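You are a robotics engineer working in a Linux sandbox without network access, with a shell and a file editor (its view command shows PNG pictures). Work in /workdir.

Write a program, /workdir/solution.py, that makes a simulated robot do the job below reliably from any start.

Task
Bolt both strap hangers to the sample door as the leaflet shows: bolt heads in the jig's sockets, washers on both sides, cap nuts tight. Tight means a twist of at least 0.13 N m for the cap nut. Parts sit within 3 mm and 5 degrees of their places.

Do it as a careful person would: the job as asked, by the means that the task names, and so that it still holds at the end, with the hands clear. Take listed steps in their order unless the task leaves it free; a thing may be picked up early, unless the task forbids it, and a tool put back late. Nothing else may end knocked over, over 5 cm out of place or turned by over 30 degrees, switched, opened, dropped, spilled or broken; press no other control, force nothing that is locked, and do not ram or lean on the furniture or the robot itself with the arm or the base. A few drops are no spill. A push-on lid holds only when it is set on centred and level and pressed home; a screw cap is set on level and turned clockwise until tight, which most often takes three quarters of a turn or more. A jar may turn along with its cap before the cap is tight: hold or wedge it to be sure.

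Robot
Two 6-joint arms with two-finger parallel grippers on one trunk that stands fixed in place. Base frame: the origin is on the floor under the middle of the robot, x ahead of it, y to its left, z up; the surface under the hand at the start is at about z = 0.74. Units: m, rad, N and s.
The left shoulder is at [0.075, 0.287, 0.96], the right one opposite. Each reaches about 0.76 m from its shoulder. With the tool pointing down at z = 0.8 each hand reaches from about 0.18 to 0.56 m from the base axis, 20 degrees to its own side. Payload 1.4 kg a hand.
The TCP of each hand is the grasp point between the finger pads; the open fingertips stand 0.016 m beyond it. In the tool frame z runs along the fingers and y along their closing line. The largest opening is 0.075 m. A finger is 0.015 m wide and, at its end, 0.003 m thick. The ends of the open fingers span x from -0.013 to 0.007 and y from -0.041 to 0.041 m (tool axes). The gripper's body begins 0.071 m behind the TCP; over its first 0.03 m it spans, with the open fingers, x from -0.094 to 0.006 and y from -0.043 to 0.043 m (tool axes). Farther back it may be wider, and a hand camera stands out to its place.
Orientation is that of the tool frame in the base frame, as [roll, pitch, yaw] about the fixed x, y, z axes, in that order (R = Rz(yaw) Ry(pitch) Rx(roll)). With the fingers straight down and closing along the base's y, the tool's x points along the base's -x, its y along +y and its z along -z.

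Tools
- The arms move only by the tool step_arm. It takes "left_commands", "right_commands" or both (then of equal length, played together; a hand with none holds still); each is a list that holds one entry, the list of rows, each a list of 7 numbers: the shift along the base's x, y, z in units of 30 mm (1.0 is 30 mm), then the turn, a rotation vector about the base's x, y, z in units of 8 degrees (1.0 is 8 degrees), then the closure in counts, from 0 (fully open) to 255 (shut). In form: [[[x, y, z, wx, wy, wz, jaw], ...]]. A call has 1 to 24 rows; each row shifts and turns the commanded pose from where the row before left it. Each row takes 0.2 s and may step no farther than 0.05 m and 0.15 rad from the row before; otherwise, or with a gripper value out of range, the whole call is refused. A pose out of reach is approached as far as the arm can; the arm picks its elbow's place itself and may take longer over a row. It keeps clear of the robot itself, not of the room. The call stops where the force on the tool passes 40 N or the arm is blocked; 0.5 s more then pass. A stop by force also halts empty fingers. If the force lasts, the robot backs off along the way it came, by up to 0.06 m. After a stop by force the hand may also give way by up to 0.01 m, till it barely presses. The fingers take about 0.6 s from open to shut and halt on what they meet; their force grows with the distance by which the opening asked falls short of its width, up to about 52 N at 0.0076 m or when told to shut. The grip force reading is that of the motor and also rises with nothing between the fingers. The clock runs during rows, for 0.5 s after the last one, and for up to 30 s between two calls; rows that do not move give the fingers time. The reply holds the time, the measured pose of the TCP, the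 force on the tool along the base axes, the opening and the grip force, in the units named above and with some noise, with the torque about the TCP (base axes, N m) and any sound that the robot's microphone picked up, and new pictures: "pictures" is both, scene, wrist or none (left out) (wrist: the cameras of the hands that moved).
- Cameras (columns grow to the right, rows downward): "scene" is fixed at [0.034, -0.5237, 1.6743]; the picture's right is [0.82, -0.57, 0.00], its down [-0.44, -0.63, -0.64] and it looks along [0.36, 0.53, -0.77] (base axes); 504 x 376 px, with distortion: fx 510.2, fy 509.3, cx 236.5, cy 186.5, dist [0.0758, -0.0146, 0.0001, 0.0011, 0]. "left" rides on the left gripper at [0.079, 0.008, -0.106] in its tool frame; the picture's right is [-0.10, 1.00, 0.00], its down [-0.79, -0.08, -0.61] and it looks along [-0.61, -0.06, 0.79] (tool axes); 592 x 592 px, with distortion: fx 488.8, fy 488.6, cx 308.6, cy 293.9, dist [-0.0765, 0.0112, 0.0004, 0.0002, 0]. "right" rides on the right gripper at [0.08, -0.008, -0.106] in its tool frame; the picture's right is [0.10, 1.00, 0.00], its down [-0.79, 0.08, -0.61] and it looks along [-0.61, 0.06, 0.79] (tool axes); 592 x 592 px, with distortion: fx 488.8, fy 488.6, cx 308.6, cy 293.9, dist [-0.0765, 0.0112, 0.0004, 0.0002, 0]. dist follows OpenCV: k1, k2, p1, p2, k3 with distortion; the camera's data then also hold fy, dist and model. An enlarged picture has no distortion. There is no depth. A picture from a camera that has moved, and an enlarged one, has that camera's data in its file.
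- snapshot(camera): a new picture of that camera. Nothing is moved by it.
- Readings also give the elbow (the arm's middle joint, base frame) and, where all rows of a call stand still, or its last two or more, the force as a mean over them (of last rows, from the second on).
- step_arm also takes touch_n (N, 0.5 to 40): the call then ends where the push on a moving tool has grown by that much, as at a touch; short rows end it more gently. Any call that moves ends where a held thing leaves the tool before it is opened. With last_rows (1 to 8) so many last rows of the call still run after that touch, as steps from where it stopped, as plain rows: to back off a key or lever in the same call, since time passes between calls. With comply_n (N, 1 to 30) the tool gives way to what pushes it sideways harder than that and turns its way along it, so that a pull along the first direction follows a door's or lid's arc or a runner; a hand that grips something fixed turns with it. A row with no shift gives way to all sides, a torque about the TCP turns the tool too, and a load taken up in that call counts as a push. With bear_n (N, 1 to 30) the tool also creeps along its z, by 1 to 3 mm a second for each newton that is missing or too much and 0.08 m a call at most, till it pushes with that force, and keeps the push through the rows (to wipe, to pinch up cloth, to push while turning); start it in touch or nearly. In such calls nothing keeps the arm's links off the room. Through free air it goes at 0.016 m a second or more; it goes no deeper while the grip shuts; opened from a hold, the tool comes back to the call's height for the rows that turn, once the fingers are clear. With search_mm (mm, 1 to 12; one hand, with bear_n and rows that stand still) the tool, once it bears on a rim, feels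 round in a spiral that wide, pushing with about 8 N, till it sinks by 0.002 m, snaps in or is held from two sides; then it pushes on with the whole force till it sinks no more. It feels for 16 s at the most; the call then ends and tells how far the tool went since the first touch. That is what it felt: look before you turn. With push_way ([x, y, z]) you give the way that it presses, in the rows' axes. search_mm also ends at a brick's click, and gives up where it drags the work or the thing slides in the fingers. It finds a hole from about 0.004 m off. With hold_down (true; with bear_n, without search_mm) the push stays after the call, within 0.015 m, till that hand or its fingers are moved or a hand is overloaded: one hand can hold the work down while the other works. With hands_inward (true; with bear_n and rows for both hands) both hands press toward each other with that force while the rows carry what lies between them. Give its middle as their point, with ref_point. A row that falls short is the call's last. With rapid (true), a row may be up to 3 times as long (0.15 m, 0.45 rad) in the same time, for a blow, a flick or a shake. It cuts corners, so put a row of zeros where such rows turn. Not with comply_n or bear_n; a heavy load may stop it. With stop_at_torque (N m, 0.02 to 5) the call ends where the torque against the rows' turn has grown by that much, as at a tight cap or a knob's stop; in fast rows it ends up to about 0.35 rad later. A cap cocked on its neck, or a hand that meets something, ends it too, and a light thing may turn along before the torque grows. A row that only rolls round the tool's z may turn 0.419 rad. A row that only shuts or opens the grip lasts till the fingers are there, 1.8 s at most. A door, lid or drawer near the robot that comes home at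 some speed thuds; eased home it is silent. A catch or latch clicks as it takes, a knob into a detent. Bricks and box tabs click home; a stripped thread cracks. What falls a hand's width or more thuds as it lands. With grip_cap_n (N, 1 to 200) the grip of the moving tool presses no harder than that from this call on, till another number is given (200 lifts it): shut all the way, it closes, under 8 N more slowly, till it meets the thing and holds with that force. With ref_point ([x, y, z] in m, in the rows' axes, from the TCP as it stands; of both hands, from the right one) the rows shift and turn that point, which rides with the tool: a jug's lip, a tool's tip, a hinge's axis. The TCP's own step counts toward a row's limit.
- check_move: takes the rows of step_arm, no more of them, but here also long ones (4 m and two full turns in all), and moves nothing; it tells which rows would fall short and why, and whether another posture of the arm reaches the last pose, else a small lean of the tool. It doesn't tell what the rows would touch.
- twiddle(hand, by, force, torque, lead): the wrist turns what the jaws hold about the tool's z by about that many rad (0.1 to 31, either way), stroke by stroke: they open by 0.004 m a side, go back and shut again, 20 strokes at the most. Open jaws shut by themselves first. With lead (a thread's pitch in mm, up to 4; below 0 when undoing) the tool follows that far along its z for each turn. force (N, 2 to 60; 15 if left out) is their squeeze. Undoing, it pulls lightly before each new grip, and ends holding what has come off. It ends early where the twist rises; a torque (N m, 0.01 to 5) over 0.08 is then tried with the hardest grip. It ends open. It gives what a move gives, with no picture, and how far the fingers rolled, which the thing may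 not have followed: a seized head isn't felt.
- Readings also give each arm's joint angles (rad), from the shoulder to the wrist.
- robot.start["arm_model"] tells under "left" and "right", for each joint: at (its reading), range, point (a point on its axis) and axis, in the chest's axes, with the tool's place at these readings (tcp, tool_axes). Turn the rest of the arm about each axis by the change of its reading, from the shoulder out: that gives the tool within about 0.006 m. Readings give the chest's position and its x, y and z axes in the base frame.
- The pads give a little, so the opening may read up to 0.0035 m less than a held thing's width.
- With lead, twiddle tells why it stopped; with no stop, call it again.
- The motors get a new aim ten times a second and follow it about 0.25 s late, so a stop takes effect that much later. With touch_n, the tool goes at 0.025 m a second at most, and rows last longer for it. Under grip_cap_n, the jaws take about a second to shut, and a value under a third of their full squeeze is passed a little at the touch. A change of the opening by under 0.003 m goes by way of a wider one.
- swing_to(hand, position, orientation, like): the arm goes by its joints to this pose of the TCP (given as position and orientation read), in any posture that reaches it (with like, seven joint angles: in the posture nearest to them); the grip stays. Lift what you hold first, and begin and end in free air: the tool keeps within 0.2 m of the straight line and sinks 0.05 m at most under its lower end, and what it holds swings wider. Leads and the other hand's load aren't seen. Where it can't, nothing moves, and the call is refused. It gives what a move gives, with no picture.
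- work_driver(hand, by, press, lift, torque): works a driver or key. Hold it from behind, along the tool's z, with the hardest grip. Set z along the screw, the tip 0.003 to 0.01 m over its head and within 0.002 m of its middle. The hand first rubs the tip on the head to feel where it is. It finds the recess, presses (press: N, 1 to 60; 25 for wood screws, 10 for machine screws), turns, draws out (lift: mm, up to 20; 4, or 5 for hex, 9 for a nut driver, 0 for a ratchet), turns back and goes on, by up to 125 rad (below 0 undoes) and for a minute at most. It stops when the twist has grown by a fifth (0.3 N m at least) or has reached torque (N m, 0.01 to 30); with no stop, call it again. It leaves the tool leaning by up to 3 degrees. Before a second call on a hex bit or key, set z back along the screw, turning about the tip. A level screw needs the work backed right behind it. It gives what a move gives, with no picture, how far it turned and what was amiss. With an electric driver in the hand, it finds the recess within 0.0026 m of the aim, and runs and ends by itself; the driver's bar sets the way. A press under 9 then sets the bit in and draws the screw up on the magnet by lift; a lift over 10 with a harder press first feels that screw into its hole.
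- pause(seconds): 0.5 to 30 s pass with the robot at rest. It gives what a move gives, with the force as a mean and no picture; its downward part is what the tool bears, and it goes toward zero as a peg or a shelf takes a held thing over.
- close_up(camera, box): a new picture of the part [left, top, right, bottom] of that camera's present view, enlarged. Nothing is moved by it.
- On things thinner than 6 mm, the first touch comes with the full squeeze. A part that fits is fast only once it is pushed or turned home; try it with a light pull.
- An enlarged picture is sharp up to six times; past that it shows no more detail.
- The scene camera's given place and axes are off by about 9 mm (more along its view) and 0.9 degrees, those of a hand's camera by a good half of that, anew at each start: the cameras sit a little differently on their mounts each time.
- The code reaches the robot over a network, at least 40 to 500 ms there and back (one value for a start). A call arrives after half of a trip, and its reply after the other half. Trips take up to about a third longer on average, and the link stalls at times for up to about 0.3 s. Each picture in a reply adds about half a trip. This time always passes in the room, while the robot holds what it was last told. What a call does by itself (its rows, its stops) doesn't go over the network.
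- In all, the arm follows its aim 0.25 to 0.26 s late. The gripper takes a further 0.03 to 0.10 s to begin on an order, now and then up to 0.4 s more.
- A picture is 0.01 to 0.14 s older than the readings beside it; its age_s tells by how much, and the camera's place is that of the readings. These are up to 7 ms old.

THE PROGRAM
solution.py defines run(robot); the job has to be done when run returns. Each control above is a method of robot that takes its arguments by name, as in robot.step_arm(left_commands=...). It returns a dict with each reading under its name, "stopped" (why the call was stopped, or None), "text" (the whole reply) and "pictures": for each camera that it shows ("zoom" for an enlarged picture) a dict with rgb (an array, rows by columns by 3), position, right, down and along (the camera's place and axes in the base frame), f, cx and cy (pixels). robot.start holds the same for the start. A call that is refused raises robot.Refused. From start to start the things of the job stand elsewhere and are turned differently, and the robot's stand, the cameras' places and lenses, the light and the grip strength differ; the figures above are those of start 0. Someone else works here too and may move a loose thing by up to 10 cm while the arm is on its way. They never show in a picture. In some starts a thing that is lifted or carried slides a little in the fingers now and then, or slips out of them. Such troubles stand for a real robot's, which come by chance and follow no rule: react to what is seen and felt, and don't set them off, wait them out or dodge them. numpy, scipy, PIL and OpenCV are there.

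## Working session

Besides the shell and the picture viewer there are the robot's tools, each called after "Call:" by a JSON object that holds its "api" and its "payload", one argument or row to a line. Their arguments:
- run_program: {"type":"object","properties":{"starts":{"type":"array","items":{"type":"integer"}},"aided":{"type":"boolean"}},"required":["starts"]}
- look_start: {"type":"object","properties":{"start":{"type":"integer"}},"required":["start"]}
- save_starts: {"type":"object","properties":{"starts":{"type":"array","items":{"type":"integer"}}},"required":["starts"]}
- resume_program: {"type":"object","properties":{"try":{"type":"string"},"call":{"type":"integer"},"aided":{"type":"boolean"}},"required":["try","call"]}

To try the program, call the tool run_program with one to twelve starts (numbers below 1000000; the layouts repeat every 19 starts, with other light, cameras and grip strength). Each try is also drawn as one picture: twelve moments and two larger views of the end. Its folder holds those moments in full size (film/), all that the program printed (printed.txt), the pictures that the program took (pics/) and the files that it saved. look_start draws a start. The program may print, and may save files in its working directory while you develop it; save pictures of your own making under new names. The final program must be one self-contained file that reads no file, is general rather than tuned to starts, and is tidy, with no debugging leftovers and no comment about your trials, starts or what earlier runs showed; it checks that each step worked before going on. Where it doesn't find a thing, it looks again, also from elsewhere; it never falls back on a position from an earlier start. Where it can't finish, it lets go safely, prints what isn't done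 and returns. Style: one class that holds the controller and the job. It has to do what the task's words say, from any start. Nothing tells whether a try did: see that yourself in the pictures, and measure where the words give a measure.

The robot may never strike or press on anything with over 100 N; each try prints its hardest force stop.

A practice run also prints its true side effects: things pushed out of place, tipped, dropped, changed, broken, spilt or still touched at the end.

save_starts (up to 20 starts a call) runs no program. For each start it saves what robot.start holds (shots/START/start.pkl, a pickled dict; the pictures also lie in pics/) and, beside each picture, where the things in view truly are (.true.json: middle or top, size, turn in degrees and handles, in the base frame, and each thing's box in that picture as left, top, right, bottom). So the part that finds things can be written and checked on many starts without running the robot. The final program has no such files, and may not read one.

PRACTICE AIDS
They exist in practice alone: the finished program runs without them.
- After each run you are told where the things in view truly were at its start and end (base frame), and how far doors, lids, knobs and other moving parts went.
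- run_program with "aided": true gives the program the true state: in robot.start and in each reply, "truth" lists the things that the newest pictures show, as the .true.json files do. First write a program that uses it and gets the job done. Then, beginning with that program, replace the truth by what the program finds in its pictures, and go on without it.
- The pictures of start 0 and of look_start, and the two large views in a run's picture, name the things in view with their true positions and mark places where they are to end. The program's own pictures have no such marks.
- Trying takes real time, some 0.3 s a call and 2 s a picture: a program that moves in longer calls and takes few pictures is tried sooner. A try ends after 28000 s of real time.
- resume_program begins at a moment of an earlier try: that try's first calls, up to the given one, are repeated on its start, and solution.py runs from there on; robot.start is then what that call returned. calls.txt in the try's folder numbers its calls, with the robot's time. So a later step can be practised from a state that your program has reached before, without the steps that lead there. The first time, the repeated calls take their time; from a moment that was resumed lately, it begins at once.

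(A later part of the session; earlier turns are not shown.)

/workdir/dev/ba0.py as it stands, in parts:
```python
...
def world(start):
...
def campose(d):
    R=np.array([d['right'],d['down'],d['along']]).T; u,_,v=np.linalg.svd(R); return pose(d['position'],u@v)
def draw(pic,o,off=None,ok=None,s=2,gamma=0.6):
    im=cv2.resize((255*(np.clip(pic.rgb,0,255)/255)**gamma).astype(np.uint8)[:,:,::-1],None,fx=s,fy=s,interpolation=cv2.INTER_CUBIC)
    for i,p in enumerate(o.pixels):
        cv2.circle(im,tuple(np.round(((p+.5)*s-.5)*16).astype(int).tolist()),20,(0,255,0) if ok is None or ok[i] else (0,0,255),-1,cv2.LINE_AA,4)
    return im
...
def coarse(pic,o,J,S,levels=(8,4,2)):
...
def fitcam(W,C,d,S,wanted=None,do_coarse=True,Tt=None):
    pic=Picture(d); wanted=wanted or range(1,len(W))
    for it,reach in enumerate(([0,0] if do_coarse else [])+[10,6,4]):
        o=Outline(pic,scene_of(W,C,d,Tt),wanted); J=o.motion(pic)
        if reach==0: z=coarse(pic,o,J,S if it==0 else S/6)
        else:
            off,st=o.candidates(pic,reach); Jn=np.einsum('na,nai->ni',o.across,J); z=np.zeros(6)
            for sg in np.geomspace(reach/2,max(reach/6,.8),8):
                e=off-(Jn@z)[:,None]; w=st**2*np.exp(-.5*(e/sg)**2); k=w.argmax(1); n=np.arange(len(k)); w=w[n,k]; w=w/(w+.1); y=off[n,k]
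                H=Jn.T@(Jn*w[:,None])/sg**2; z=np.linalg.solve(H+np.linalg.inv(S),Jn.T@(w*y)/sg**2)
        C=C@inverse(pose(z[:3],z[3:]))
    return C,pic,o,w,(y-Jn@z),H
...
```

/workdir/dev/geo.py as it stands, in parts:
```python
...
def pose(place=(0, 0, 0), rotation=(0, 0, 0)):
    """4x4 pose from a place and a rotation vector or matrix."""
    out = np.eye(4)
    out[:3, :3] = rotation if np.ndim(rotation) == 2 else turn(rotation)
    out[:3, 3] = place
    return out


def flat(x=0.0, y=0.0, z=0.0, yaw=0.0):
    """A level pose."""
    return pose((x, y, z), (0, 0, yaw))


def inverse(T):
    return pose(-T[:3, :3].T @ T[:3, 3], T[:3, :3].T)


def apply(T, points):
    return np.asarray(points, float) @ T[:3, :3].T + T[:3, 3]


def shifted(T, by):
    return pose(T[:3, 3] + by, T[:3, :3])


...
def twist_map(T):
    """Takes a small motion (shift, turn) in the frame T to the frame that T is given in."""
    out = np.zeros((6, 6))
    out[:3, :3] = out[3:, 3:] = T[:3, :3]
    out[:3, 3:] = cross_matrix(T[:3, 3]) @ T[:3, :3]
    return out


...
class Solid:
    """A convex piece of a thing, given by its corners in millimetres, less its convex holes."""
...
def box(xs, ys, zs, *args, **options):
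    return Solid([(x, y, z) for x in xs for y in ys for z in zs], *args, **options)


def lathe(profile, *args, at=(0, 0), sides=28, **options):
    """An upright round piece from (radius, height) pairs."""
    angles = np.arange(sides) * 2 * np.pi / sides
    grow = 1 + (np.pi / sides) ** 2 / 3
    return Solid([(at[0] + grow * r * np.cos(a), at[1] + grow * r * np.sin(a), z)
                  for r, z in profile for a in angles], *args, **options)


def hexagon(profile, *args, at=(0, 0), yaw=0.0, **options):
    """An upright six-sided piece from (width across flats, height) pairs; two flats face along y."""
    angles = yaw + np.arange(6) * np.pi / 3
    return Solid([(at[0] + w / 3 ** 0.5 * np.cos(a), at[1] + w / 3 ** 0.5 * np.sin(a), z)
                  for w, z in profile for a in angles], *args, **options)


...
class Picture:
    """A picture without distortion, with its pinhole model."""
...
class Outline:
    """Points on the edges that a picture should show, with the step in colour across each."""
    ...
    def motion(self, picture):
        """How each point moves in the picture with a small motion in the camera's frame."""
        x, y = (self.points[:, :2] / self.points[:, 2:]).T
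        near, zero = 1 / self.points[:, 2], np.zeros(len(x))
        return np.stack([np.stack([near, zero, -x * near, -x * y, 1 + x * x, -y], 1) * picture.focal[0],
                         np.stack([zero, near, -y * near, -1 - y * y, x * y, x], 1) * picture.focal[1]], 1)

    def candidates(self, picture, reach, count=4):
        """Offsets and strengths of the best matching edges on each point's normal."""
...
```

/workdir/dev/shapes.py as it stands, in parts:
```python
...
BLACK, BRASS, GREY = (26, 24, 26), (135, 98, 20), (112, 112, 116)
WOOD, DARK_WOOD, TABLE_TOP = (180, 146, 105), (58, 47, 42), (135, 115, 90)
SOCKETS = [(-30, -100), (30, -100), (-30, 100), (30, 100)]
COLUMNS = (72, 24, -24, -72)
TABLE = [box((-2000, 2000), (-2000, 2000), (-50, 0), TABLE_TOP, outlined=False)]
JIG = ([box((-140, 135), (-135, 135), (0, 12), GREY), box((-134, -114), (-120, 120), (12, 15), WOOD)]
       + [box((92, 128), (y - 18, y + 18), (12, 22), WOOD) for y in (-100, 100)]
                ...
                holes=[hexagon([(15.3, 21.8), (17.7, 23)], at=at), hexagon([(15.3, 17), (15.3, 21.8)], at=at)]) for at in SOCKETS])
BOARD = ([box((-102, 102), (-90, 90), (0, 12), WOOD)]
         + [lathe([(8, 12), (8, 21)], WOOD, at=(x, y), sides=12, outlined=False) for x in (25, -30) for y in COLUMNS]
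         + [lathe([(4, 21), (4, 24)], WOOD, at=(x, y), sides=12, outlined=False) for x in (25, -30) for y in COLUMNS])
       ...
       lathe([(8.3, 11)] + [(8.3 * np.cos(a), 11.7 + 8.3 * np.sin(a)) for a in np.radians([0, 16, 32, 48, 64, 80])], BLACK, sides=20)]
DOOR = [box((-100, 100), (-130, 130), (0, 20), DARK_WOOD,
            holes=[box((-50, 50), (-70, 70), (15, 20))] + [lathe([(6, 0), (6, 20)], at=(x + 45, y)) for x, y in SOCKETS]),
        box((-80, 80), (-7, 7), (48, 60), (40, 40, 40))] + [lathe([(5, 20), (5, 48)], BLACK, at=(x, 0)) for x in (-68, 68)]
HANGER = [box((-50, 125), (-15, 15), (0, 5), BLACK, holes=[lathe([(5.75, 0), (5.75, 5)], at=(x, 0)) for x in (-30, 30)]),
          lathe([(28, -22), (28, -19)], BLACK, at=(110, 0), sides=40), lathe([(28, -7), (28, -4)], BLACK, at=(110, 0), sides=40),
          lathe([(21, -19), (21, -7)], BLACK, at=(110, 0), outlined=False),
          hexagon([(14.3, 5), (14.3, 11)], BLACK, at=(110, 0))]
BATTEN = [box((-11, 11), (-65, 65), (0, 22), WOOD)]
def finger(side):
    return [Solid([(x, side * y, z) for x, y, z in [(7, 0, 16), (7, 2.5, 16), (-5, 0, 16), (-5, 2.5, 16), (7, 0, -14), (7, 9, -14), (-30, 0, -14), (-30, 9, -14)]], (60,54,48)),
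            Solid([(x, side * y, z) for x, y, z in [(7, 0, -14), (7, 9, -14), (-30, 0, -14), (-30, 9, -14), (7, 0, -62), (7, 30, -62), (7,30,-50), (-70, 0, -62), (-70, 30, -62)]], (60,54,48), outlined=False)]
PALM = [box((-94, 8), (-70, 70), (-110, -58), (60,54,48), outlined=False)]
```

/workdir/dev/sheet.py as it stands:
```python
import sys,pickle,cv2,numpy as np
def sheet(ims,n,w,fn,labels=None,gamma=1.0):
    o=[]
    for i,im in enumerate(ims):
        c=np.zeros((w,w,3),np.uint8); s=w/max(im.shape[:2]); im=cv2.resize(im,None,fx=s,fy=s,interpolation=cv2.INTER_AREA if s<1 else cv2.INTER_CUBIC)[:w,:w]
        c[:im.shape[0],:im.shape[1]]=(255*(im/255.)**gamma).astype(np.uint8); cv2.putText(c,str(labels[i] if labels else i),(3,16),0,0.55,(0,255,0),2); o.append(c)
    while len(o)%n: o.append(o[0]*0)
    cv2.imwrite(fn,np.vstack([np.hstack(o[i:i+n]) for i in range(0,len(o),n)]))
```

View /workdir/tmp/a.png

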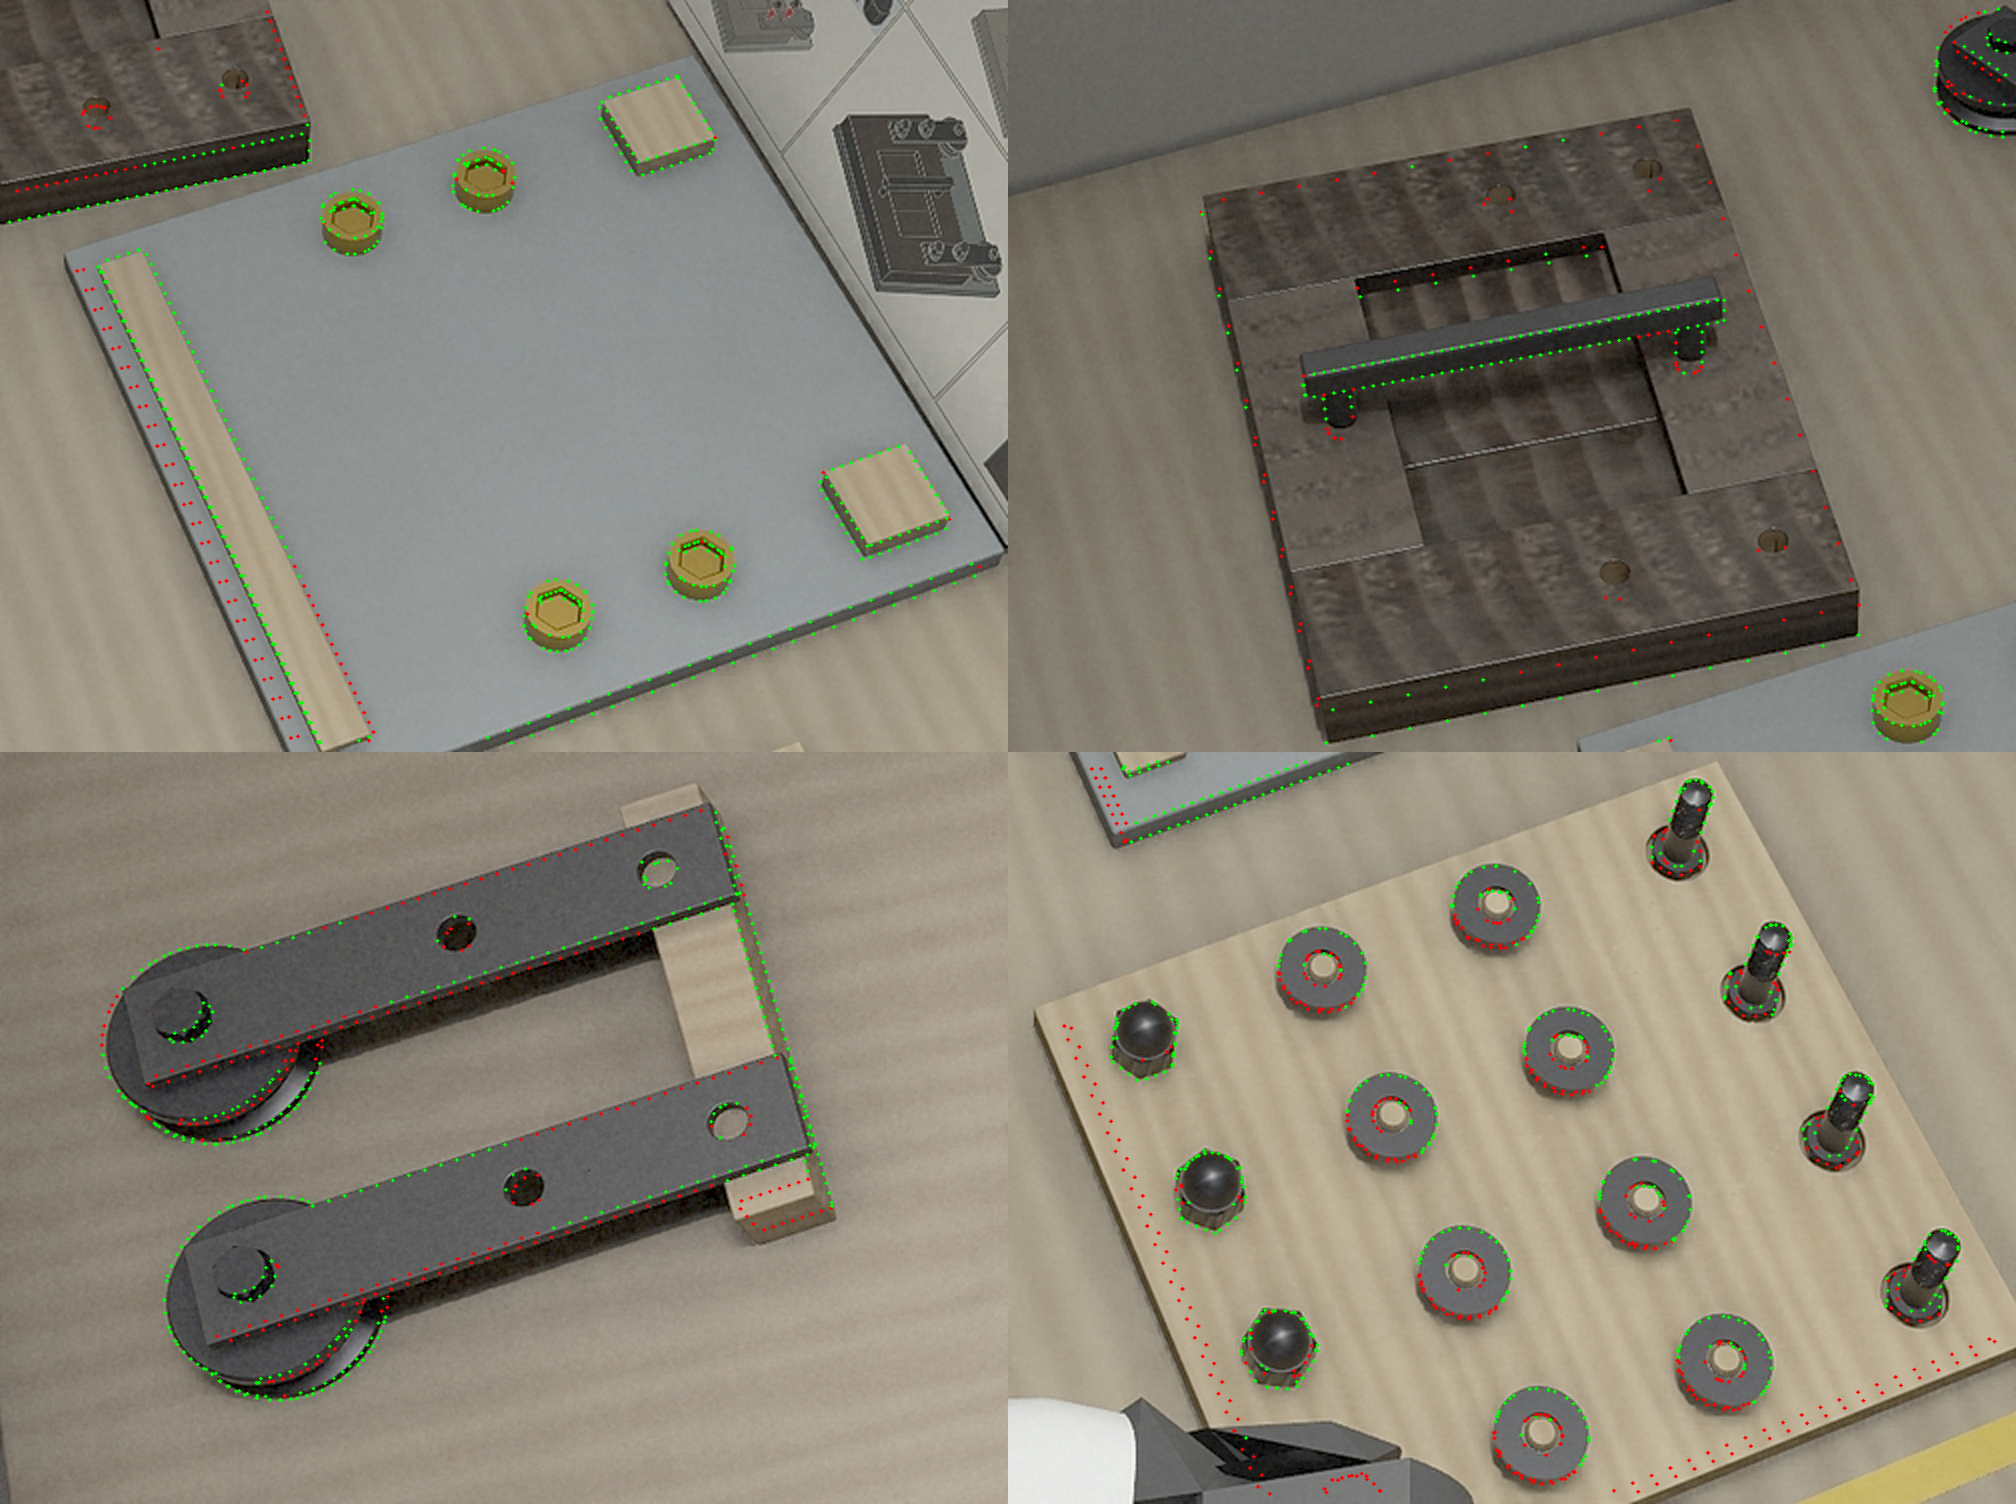

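```bash
cd /workdir && export OMP_NUM_THREADS=1 OPENBLAS_NUM_THREADS=1 && python3 - <<'EOF'
s=open('dev/shapes.py').read()
s=s.replace("box((-140, 135), (-135, 135), (0, 12), GREY)","box((-145, 135), (-135, 135), (0, 12), GREY)").replace("(-134, -114)","(-134, -116)")
s=s.replace("box((-102, 102), (-90, 90), (0, 12), WOOD)","box((-110, 110), (-96, 96), (0, 12), WOOD)")
s=s.replace("(0, 20), DARK","(0, 26), DARK").replace("(15, 20))]","(18, 26))]").replace("(6, 20)]","(6, 26)]").replace("(5, 20), (5, 48)","(5, 26), (5, 48)")
s=s.replace("(-15, 15), (0, 5)","(-16, 16), (0, 4)").replace("(5.75, 5)","(5.75, 4)").replace("(14.3, 5), (14.3, 11)","(14.3, 4), (14.3, 10.5)")
s=s.replace("box((-11, 11), (-65, 65), (0, 22), WOOD)","box((-12, 12), (-67, 67), (0, 22), WOOD)")
open('dev/shapes.py','w').write(s)
EOF
cat > dev/ba1.py <<'EOF'
from ba0 import *
from sheet import sheet
ims=[];lab=[];OUT={}
for st in (7,12):
    L=pickle.load(open(f'runs/008_start{st}/log.pkl','rb')); W=world(st); corr={}
    for k,d in enumerate(L):
        if d['box'] is None:
            h=d['hand']; C0=campose(d)
            if h=='scene': S=np.diag([.007]*3+[.012]*3)**2; C=C0
            else:
                A=twist_map(pose((0,0,.13))); first=h not in corr
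                S=A@np.diag([.006 if first else .003]*3+[.04 if first else .015]*3)**2@A.T; C=C0@corr.get(h,np.eye(4))
            C,pic,o,w,e,H=fitcam(W,C,d,S)
            q=(w>.5).mean()
            if q>.45: corr[h]=inverse(C0)@C
            print(st,k,h,'%.2f'%q,end=' | ')
            if st==7 and h!='scene': ims.append(draw(pic,o,ok=w>.5,s=1)); lab.append(k)
        OUT[st,k]=C
pickle.dump(OUT,open('tmp/cams.pkl','wb'))
sheet(ims[::3],4,400,'tmp/a.png',lab[::3])
EOF
time python3 dev/ba1.py
```

```text
7 0 scene 0.80 | 7 7 right 0.74 | 7 8 right 0.75 | 7 9 right 0.68 | 7 10 right 0.65 | 7 12 right 0.64 | 7 14 right 0.71 | 7 16 right 0.71 | 7 18 right 0.66 | 7 19 right 0.76 | 7 20 right 0.69 | 7 21 right 0.71 | 7 22 right 0.71 | 7 24 right 0.73 | 7 26 right 0.72 | 7 28 right 0.72 | 7 31 right 0.77 | 7 32 right 0.73 | 7 33 right 0.69 | 7 34 left 0.80 | 7 35 left 0.69 | 7 36 left 0.78 | 7 37 left 0.71 | 7 38 left 0.69 | 7 41 left 0.64 | 7 44 left 0.73 | 7 46 left 0.84 | 7 47 left 0.72 | 7 48 left 0.90 | 7 49 left 0.83 | 7 50 left 0.79 | 7 51 left 0.86 | 7 52 left 0.77 | 7 53 left 0.71 | 7 54 left 0.71 | 12 0 scene 0.84 | 12 7 right 0.78 | 12 8 right 0.81 | 12 9 right 0.78 | 12 10 right 0.67 | 12 12 right 0.73 | 12 14 right 0.88 | 12 16 right 0.91 | 12 18 right 0.81 | 12 19 right 0.68 | 12 20 right 0.76 | 12 21 right 0.67 | 12 22 right 0.73 | 12 24 right 0.70 | 12 26 right 0.76 | 12 28 right 0.73 | 12 31 right 0.69 | 12 32 right 0.75 | 12 33 right 0.69 | 12 34 left 0.78 | 12 35 left 0.68 | 12 36 left 0.76 | 12 37 left 0.69 | 12 38 left 0.70 | 12 41 left 0.70 | 12 44 left 0.66 | 12 46 left 0.85 | 12 47 left 0.70 | 12 48 left 0.80 | 12 49 left 0.77 | 12 50 left 0.73 | 12 51 left 0.85 | 12 52 left 0.78 | 12 53 left 0.71 | 12 54 left 0.77 | 
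real	0m36.263s
user	0m36.916s
sys	0m4.311s
```

View /workdir/tmp/a.png

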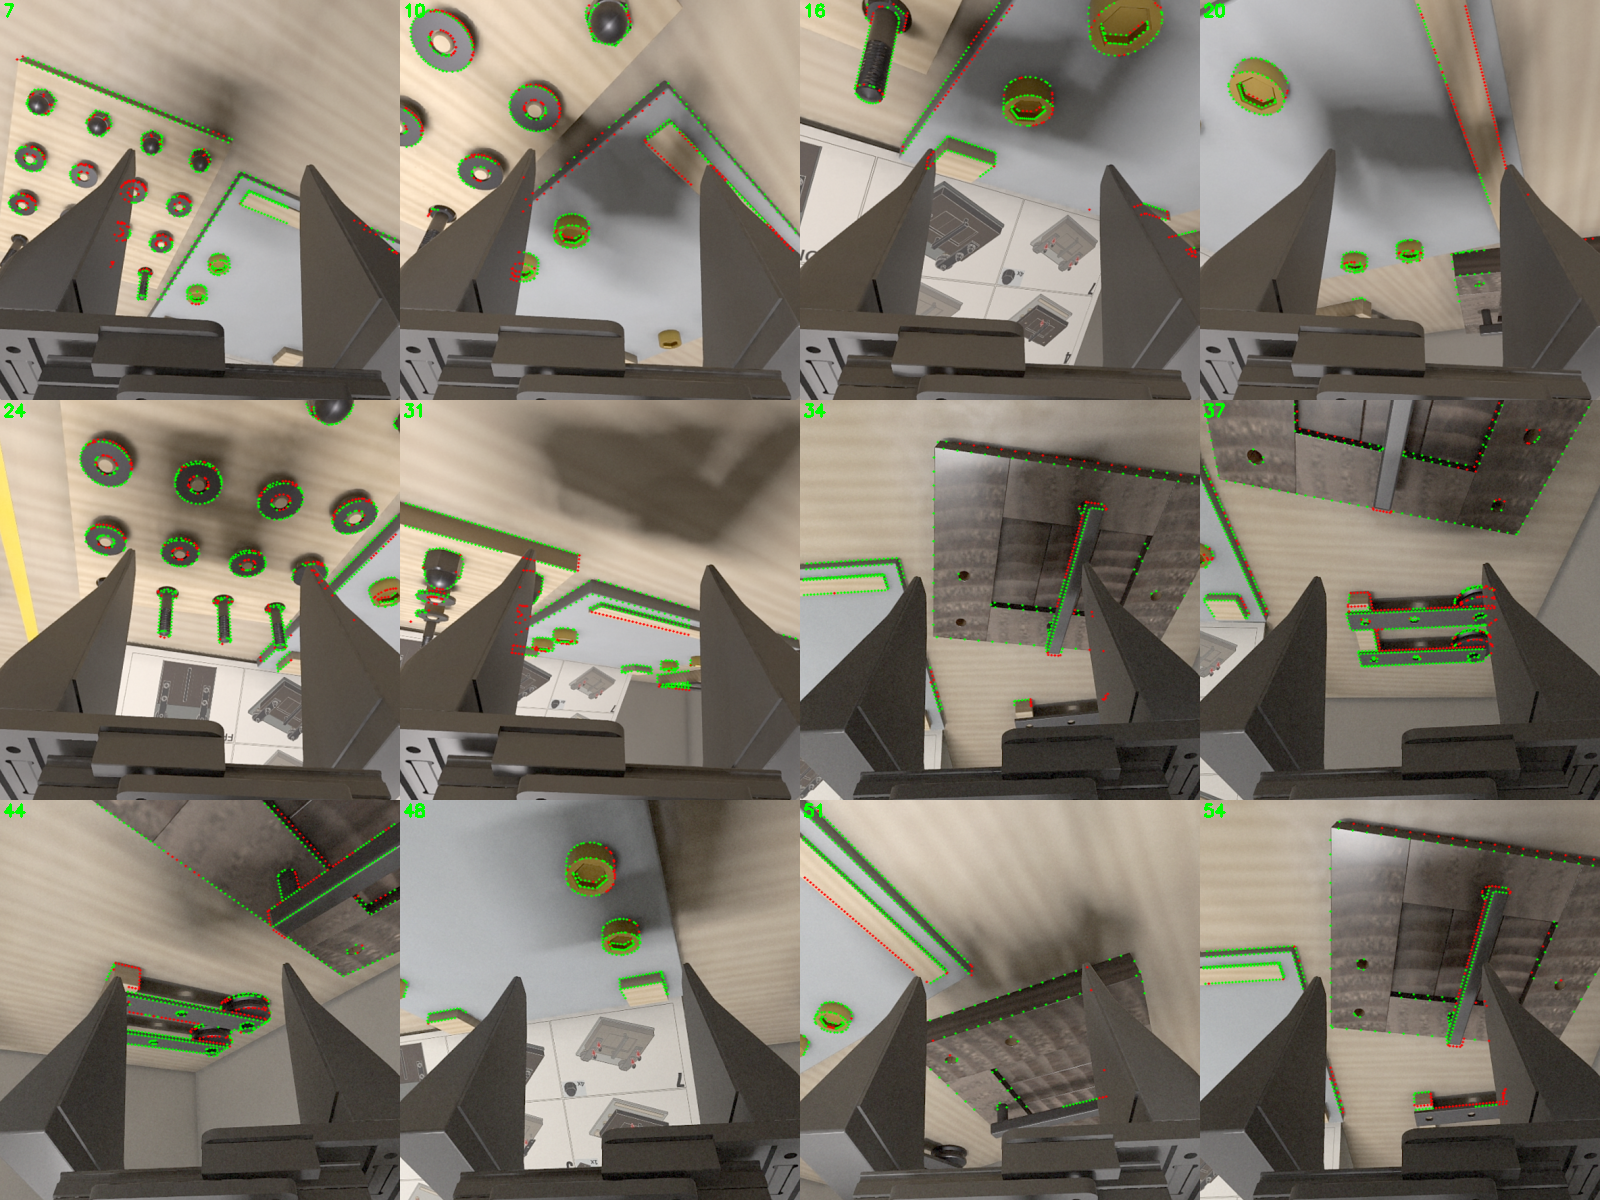

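```bash
cd /workdir && export OMP_NUM_THREADS=1 OPENBLAS_NUM_THREADS=1 && cat > dev/pshapes.py <<'EOF'
from shapes import *
P0=dict(jx0=-145,jx1=135,jy=135,jz=12,sx0=-134,sx1=-115,sy=120,sz=15,kx0=92,kx1=128,ky=18,kz=22,sr=12.5,st=23,haf=15.3,hch=1.2,hb=17,sdx=30,sdy=100,
 bx=110,by=96,pr=4,pz=24,br=4.76,btip=3.8,bch=1,bh=6,bcol=7,bl=44,wr=12.5,wh=2,wi=5.5,wz=21,naf=17.5,nh=11,nr=8.3,nt=20,
 dz=26,dpx=50,dpy=70,dpz=18,dr=6,dhx=45,gx=80,gy=6,gz0=48,gz1=60,gr=5,gpx=68,
 hx0=-50,hx1=125,hy=16,hz=4,hr=5.75,wx=110,whr=28,w1=-19,w2=-7,w3=-4,aaf=14.3,az=10.5,tx=12,ty=67,
 ft=2.5,fm=9,fz=-14,fx=-5,fx2=-30)
def make(p):
    g=type('g',(),p); S=[(x*g.sdx/30,y*g.sdy/100) for x,y in SOCKETS]
    return dict(jig=[box((g.jx0,g.jx1), (-g.jy,g.jy), (0,g.jz), GREY), box((g.sx0,g.sx1), (-g.sy,g.sy), (g.jz,g.sz), WOOD)]
       + [box((g.kx0,g.kx1), (y - g.ky, y + g.ky), (g.jz,g.kz), WOOD) for y in (-100, 100)]
       + [lathe([(g.sr,g.jz), (g.sr,g.st)], BRASS, at=at,
                holes=[hexagon([(g.haf, g.st-g.hch), (g.haf+2*g.hch, g.st)], at=at), hexagon([(g.haf, g.hb), (g.haf, g.st-g.hch)], at=at)]) for at in S],
     board=[box((-g.bx,g.bx), (-g.by,g.by), (0, 12), WOOD)]+BOARD[1:9]+ [lathe([(g.pr, 21), (g.pr, g.pz)], WOOD, at=(x, y), sides=12) for x in (25, -30) for y in COLUMNS],
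     b=[lathe([(9, 0), (9, 4.1), (7,6.3)], BLACK,outlined=False), lathe([(g.br, 6), (g.br, g.bl-g.bch)], BLACK), lathe([(g.br, g.bl-g.bch),(g.btip,g.bl)], BLACK)],
     w=[lathe([(g.wr, g.wz-21), (g.wr, g.wz-21+g.wh)], BLACK, holes=[lathe([(g.wi, g.wz-21), (g.wi, g.wz-21+g.wh)])])],
     n=[hexagon([(g.naf, 0), (g.naf, g.nh)], BLACK), lathe([(g.nr, g.nt-g.nr-3)] + [(g.nr * np.cos(a), g.nt-g.nr + g.nr * np.sin(a)) for a in np.radians([0, 16, 32, 48, 64, 80])], BLACK, sides=20)],
     door=[box((-100, 100), (-130, 130), (0, g.dz), DARK_WOOD,
            holes=[box((-g.dpx,g.dpx), (-g.dpy,g.dpy), (g.dpz,g.dz))] + [lathe([(g.dr, 0), (g.dr, g.dz)], at=(x + g.dhx, y)) for x, y in SOCKETS]),
        box((-g.gx,g.gx), (-g.gy,g.gy), (g.gz0,g.gz1), (40, 40, 40))] + [lathe([(g.gr, g.dz), (g.gr, g.gz0)], BLACK, at=(x, 0)) for x in (-g.gpx,g.gpx)],
     h=[box((g.hx0,g.hx1), (-g.hy,g.hy), (0, g.hz), BLACK, holes=[lathe([(g.hr, 0), (g.hr, g.hz)], at=(x, 0)) for x in (-30, 30)]),
          lathe([(g.whr, -22), (g.whr, g.w1)], BLACK, at=(g.wx, 0), sides=40), lathe([(g.whr, g.w2), (g.whr, g.w3)], BLACK, at=(g.wx, 0), sides=40),
          lathe([(21, g.w1), (21, g.w2)], BLACK, at=(g.wx, 0), outlined=False),
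          hexagon([(g.aaf, g.hz), (g.aaf, g.az)], BLACK, at=(g.wx, 0))],
     batten=[box((-g.tx,g.tx), (-g.ty,g.ty), (0, 22), WOOD)],
     **{'f'+n:[Solid([(x, side * y, z) for x, y, z in [(7, 0, 16), (7, g.ft, 16), (g.fx, 0, 16), (g.fx, g.ft, 16), (7, 0, g.fz), (7, g.fm, g.fz), (g.fx2, 0, g.fz), (g.fx2, g.fm, g.fz)]], (45,40,36))]+finger(side)[1:] for n,side in (('a',-1),('b',1))})
EOF
cat > dev/ba2.py <<'EOF'
from ba0 import *
from pshapes import *
from sheet import sheet
import os
import scipy.sparse as sp
if os.path.exists('tmp/ba.pkl'): P,CAM,WW,TT,X=pickle.load(open('tmp/ba.pkl','rb')); P={**P0,**P}
else:
    P=dict(P0); CAM=pickle.load(open('tmp/cams.pkl','rb')); WW={st:{n:v[1] for n,v in world(st).items()} for st in (7,12)}; TT={}; X={}
for a in sys.argv[2:]: P[a.split('=')[0]]=float(a.split('=')[1])
LL={st:pickle.load(open(f'runs/008_start{st}/log.pkl','rb')) for st in WW}
kind=lambda n:n.rstrip('0123456789')
feat=lambda c:np.c_[np.ones(len(c)),c,c[:,:2]*c[:,2:]*100]
def allp(s): return [s]+list(s.holes)
def getpic(st,d):
    pic=Picture(d)
    if d['box'] is not None: pic.centre=pic.centre+X.get('zc',np.zeros(2))*(pic.focal[0]/[l for l in LL[st] if l['hand']==d['hand']][0]['f']-1)
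    pic.focal=pic.focal*(1+X.get(('f',st,d['hand']),np.zeros(1))[0])
    return pic
if not os.path.exists('tmp/dP.pkl'):
    M=make(P); dP={}
    for k in P:
        M2=make({**P,k:P[k]+.01})
        for n in M:
            for i,(a,b) in enumerate(zip(M[n],M2[n])):
                for j,(u,v) in enumerate(zip(allp(a),allp(b))):
                    dc=(v.corners-u.corners)/.01
                    if np.abs(dc).max()>1e-9: dP.setdefault((n,i,j),[]).append((k,np.linalg.lstsq(feat(u.corners-u.middle),dc,rcond=None)[0]))
    pickle.dump(dP,open('tmp/dP.pkl','wb'))
dP=pickle.load(open('tmp/dP.pkl','rb'))
for sg in map(float,sys.argv[1].split(',')):
    M=make(P); M['table']=TABLE; idx={}; prior=[]
    def ix(key,sig):
        if key not in idx: idx[key]=np.arange(len(prior),len(prior)+len(sig)); prior.extend(sig)
        return idx[key]
    rows=[];cols=[];vals=[];OFF=[];ST=[];SIG=[];n0=0;ims={}
    def put(r,c,v): rows.append(np.repeat(r+n0,len(c))); cols.append(np.tile(c,len(r))); vals.append(v.ravel())
    for st,L in LL.items():
        W=WW[st]
        for k,d in enumerate(L):
            if d['box'] is None: kw=k
            C=CAM[st,kw]; pic=getpic(st,d); h=d['hand']; names=list(W)
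            sc=[(M[kind(n)],inverse(C)@T) for n,T in W.items()]; want=list(range(1,len(W)))
            if h!='scene':
                if (st,h) not in TT:
                    Tt=inverse(campose(d))@pose(*d['tcp'])
                    for it in range(2):
                        o=Outline(pic,[(M['fa'],Tt@flat(y=-d['gap']/2)),(M['fb'],Tt@flat(y=d['gap']/2))],[0,1])
                        Tt=shifted(Tt,coarse(pic,o,o.motion(pic)[:,:,:3],np.eye(3)*.004**2))
                    TT[st,h]=Tt
                Tt=TT[st,h]; sc+=[(M['fa'],Tt@flat(y=-d['gap']/2)),(M['fb'],Tt@flat(y=d['gap']/2)),(PALM,Tt)]; want+=[len(W),len(W)+1]; names+=['fa','fb']
            o=Outline(pic,sc,want); Jn=np.einsum('na,nai->ni',o.across,o.motion(pic)); off,stg=o.candidates(pic,int(3*sg+3)); N=np.arange(len(off))
            fin=o.owner>=len(W)
            put(N[~fin],ix(('cam',st,kw),[.01]*3+[.03]*3),Jn[~fin]); put(N[fin],ix(('fin',st,h),[.005]*3+[.01]*3),Jn[fin])
            put(N,ix(('f',st,h),[.002]),(o.across*(o.pixels-pic.centre)).sum(1))
            if d['box'] is not None: put(N,ix('zc',[1,1]),o.across*(d['f']/L[kw]['f']-1))
            for b in np.unique(o.owner):
                n=names[b]; m=o.owner==b; T=sc[b][1]; Jb=Jn[m]@twist_map(T)
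                if b<len(W): put(N[m],ix(('obj',st,'board' if kind(n)=='w' else n),[.002,.002,1e-6,1e-6,1e-6,.02]),Jb if kind(n)!='w' else Jn[m]@twist_map(sc[names.index('board')][1]))
                loc=apply(inverse(T),o.points[m])
                for i in np.unique(o.piece[m]):
                    mm=np.flatnonzero(o.piece[m]==i); ps=allp(sc[b][0][i]); sub=np.zeros(len(mm),int)
                    for j in range(len(ps)-1,0,-1): sub[(loc[mm]@ps[j].planes[:,:3].T+ps[j].planes[:,3]).max(1)<2e-6]=j
                    for j in np.unique(sub):
                        r=mm[sub==j]
                        for key,A in dP.get((kind(n),i,j),[]): put(N[m][r],ix(key,[1.]),(Jb[r,:3]*(feat(loc[r]-ps[j].middle)@A)).sum(1))
            OFF.append(off);ST.append(stg);SIG.append(np.hypot(.6,.1e-3*pic.focal[0]/o.points[:,2])); ims[st,k]=(o,n0); n0+=len(N)
    J=sp.csr_matrix((np.concatenate(vals),(np.concatenate(rows),np.concatenate(cols))),shape=(n0,len(prior))); off=np.concatenate(OFF); stg=np.concatenate(ST); sig=np.concatenate(SIG)
    z=np.zeros(len(prior)); n=np.arange(n0)
    for s in np.geomspace(sg,max(sg/2,1),5):
        e=off-(J@z)[:,None]; w=stg**2*np.exp(-.5*(e/s/sig[:,None])**2); k=w.argmax(1); w=w[n,k]; w=w/(w+.2); y=off[n,k]
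        H=(J.T@J.multiply((w/sig**2)[:,None])).toarray()+np.diag(10/np.array(prior)**2); z=np.linalg.solve(H,J.T@(w*y/sig**2))
    print(sg,'inl %.3f rms %.3f'%((w>.4).mean(),np.sqrt((w*(y-J@z)**2).sum()/w.sum())))
    for key,i in idx.items():
        v=z[i]
        if key in P: P[key]+=v[0]
        elif key[0]=='cam': CAM[key[1:]]=CAM[key[1:]]@inverse(pose(v[:3],v[3:]))
        elif key[0]=='fin':
            if key[1:] in TT: TT[key[1:]]=pose(v[:3],v[3:])@TT[key[1:]]
        elif key[0]=='obj':
            W=WW[key[1]]; old=W[key[2]]; W[key[2]]=old@pose(v[:3],v[3:])
            if key[2]=='board':
                for m in W:
                    if kind(m)=='w': W[m]=W['board']@inverse(old)@W[m]
        else: X[key]=X.get(key,0)+v
    pickle.dump((P,CAM,WW,TT,X),open('tmp/ba.pkl','wb'))
print({k:round(float(v),2) for k,v in P.items()}); print({k:(v*(1 if k=='zc' else 1000)).round(2) for k,v in X.items()})
for key,(o,a) in ims.items():
    cv2.imwrite('tmp/ov_%d_%d.jpg'%key,draw(getpic(key[0],LL[key[0]][key[1]]),o,ok=w[a:a+len(o.pixels)]>.4))
EOF
rm -f tmp/ba.pkl tmp/dP.pkl; time python3 dev/ba2.py 6,4,3,2,1.5,1
```

```text
6.0 inl 0.880 rms 0.977
4.0 inl 0.858 rms 0.745
3.0 inl 0.829 rms 0.631
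2.0 inl 0.779 rms 0.497
1.5 inl 0.777 rms 0.487
1.0 inl 0.775 rms 0.478
{'jx0': -145.23, 'jx1': 142.97, 'jy': 135.29, 'jz': 11.23, 'sx0': -134.94, 'sx1': -115.36, 'sy': 120.01, 'sz': 15.51, 'kx0': 92.51, 'kx1': 127.89, 'ky': 17.71, 'kz': 21.4, 'sr': 12.4, 'st': 22.25, 'haf': 15.1, 'hch': 1.0, 'hb': 17.31, 'sdx': 30.03, 'sdy': 100.23, 'bx': 110.16, 'by': 95.07, 'pr': 3.47, 'pz': 23.55, 'br': 4.45, 'btip': 1.02, 'bch': 0.77, 'bh': 6.0, 'bcol': 7.0, 'bl': 42.96, 'wr': 12.44, 'wh': 2.52, 'wi': 5.26, 'wz': 20.47, 'naf': 17.27, 'nh': 11.64, 'nr': 8.21, 'nt': 19.91, 'dz': 27.23, 'dpx': 49.89, 'dpy': 69.92, 'dpz': 17.31, 'dr': 5.64, 'dhx': 45.12, 'gx': 79.3, 'gy': 6.15, 'gz0': 47.61, 'gz1': 59.17, 'gr': 5.83, 'gpx': 68.04, 'hx0': -50.01, 'hx1': 126.18, 'hy': 16.15, 'hz': 4.32, 'hr': 5.55, 'wx': 110.37, 'whr': 27.92, 'w1': -18.55, 'w2': -8.55, 'w3': -5.5, 'aaf': 13.34, 'az': 10.62, 'tx': 11.87, 'ty': 68.63, 'ft': 2.45, 'fm': 7.58, 'fz': -12.98, 'fx': -5.92, 'fx2': -27.52}
{('f', 7, 'scene'): array([1.35]), 'zc': array([ 0.26, -0.48]), ('f', 7, 'right'): array([1.65]), ('f', 7, 'left'): array([-1.14]), ('f', 12, 'scene'): array([-0.18]), ('f', 12, 'right'): array([1.56]), ('f', 12, 'left'): array([-0.36])}
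real	0m45.020s
user	0m47.016s
sys	0m0.855s
```

```bash
cd /workdir && export OMP_NUM_THREADS=1 OPENBLAS_NUM_THREADS=1 && cat > dev/zc.py <<'EOF'
from ba0 import *
for st in (7,12):
    L=pickle.load(open(f'runs/008_start{st}/log.pkl','rb'))
    for k,d in enumerate(L):
        if d['box'] is None: wd=d; continue
        if k in (2,3,13,25,30,40,43): continue
        a,b=Picture(wd),Picture(d); s=b.focal/a.focal
        A=np.array([[1/s[0],0,a.centre[0]-b.centre[0]/s[0]],[0,1/s[1],a.centre[1]-b.centre[1]/s[1]]],np.float32)
        wa=cv2.warpAffine(a.rgb[...,1],A,tuple(b.size.tolist()),flags=cv2.INTER_CUBIC|cv2.WARP_INVERSE_MAP)
        M=np.eye(2,3,dtype=np.float32)
        cc,M=cv2.findTransformECC(cv2.GaussianBlur(b.rgb[...,1],(0,0),s[0]*.6),wa,M,cv2.MOTION_AFFINE,(3,100,1e-7),None,1)
        c=b.size/2; print(st,k,d['hand'],wd['cx'],wd['cy'],np.round(d['box'][:2]),'zoom %.2f'%s[0],'shift(wide px)',((M@[*c,1]-c)/s).round(2),'scale',((M[:,:2]-np.eye(2)).ravel()*1000).round(1),'gain %.2f'%(b.rgb[...,1].mean()/wa.mean()))
EOF
python3 dev/zc.py; python3 - <<'EOF'
import sys; sys.path.insert(0,'dev')
from sheet import *
R=lambda s,k,x,y,w:cv2.imread(f'tmp/ov_{s}_{k}.jpg')[y:y+w,x:x+w]
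sheet([R(7,17,500,500,500),R(7,27,200,380,560),R(7,30,520,400,560),R(7,42,400,330,600),R(7,43,100,330,560),R(7,29,400,100,780)],3,520,'tmp/a.png')
EOF
```

```text
7 1 scene 236.5 186.5 [115. 111.] zoom 3.15 shift(wide px) [-0.32 -0.23] scale [ 0.9 -0.7 -1.  -0.4] gain 0.99
7 4 scene 236.5 186.5 [ 28. 187.] zoom 3.62 shift(wide px) [-0.34 -0.34] scale [-1.3 -2.1 -1.5 -4. ] gain 1.02
7 5 scene 236.5 186.5 [ 23. 113.] zoom 5.08 shift(wide px) [-0.38 -0.35] scale [-3.9  1.6  0.5 -1. ] gain 1.03
7 6 scene 236.5 186.5 [217. 118.] zoom 3.88 shift(wide px) [-0.28 -0.34] scale [ 0.  -0.4 -0.  -0.1] gain 0.97
7 11 right 308.6 293.9 [131. 216.] zoom 2.65 shift(wide px) [0.37 0.68] scale [14.7  0.3 -4.7  2.5] gain 0.89
7 15 right 308.6 293.9 [218.  41.] zoom 2.61 shift(wide px) [0.37 0.21] scale [-2.7  1.1 -0.7  1.5] gain 1.13
7 17 right 308.6 293.9 [198.  16.] zoom 2.59 shift(wide px) [-0.33 -0.73] scale [ 0.6 -0.8 -0.6  2.2] gain 0.99
7 23 right 308.6 293.9 [168. 290.] zoom 2.22 shift(wide px) [0.98 0.04] scale [ 4.1  1.7 -1.7  1.3] gain 0.92
7 27 right 308.6 293.9 [220.  73.] zoom 2.22 shift(wide px) [-0.2   0.14] scale [-0.1  0.9 -0.3 -1. ] gain 0.96
7 29 right 308.6 293.9 [159. 239.] zoom 2.23 shift(wide px) [-0.69  2.38] scale [ 0.4  1.2  2.3 -6. ] gain 0.87
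7 39 left 308.6 293.9 [278.  88.] zoom 2.21 shift(wide px) [-0.07  1.31] scale [ 1.8  3.  -1.  -5.2] gain 0.70
7 42 left 308.6 293.9 [309.  87.] zoom 2.20 shift(wide px) [1.2  0.56] scale [-1.9 -8.1 -0.9 -1.5] gain 0.95
7 45 left 308.6 293.9 [231. 192.] zoom 2.24 shift(wide px) [ 0.37 -0.92] scale [-8.4 -1.9  0.4  1.9] gain 0.69
12 1 scene 236.5 186.5 [199. 125.] zoom 3.15 shift(wide px) [-0.28 -0.32] scale [-0.3  0.5  1.  -0.2] gain 0.91
12 4 scene 236.5 186.5 [130.  62.] zoom 3.61 shift(wide px) [-0.16 -0.29] scale [-4.7  0.4 -0.3 -0.1] gain 0.91
12 5 scene 236.5 186.5 [246.  40.] zoom 5.07 shift(wide px) [-0.36 -0.4 ] scale [-0.3 -0.4  2.3  1.6] gain 0.89
12 6 scene 236.5 186.5 [235. 242.] zoom 3.90 shift(wide px) [-0.27 -0.34] scale [-0.9  0.4 -0.1  1.8] gain 0.93
12 11 right 308.6 293.9 [133. 215.] zoom 2.65 shift(wide px) [0.68 0.15] scale [13.3  0.6 -0.7 -0.8] gain 0.77
12 15 right 308.6 293.9 [219.  41.] zoom 2.61 shift(wide px) [0.11 0.05] scale [-4.8  0.9 -0.1  0. ] gain 0.89
12 17 right 308.6 293.9 [200.  17.] zoom 2.59 shift(wide px) [-0.41 -0.75] scale [ 3.   0.8 -0.9  0.2] gain 0.91
12 23 right 308.6 293.9 [144. 264.] zoom 2.22 shift(wide px) [1.37 0.03] scale [ 3.1  8.  -2.3  0.1] gain 0.94
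12 27 right 308.6 293.9 [164.  34.] zoom 2.21 shift(wide px) [-0.36  0.16] scale [ 0.6  1.4 -0.2 -1.4] gain 0.88
12 29 right 308.6 293.9 [119. 230.] zoom 2.23 shift(wide px) [-0.45  1.33] scale [ 0.1 -1.5  3.  -3. ] gain 0.82
12 39 left 308.6 293.9 [264. 120.] zoom 2.23 shift(wide px) [-0.17  0.74] scale [ 1.1  0.5 -1.1 -5. ] gain 0.69
12 42 left 308.6 293.9 [281. 113.] zoom 2.22 shift(wide px) [1.02 0.92] scale [-3.8 -6.1 -1.2 -4. ] gain 0.69
12 45 left 308.6 293.9 [204. 205.] zoom 2.24 shift(wide px) [ 4.24 -3.15] scale [-33.6  -4.    1.4   1.4] gain 0.88
```

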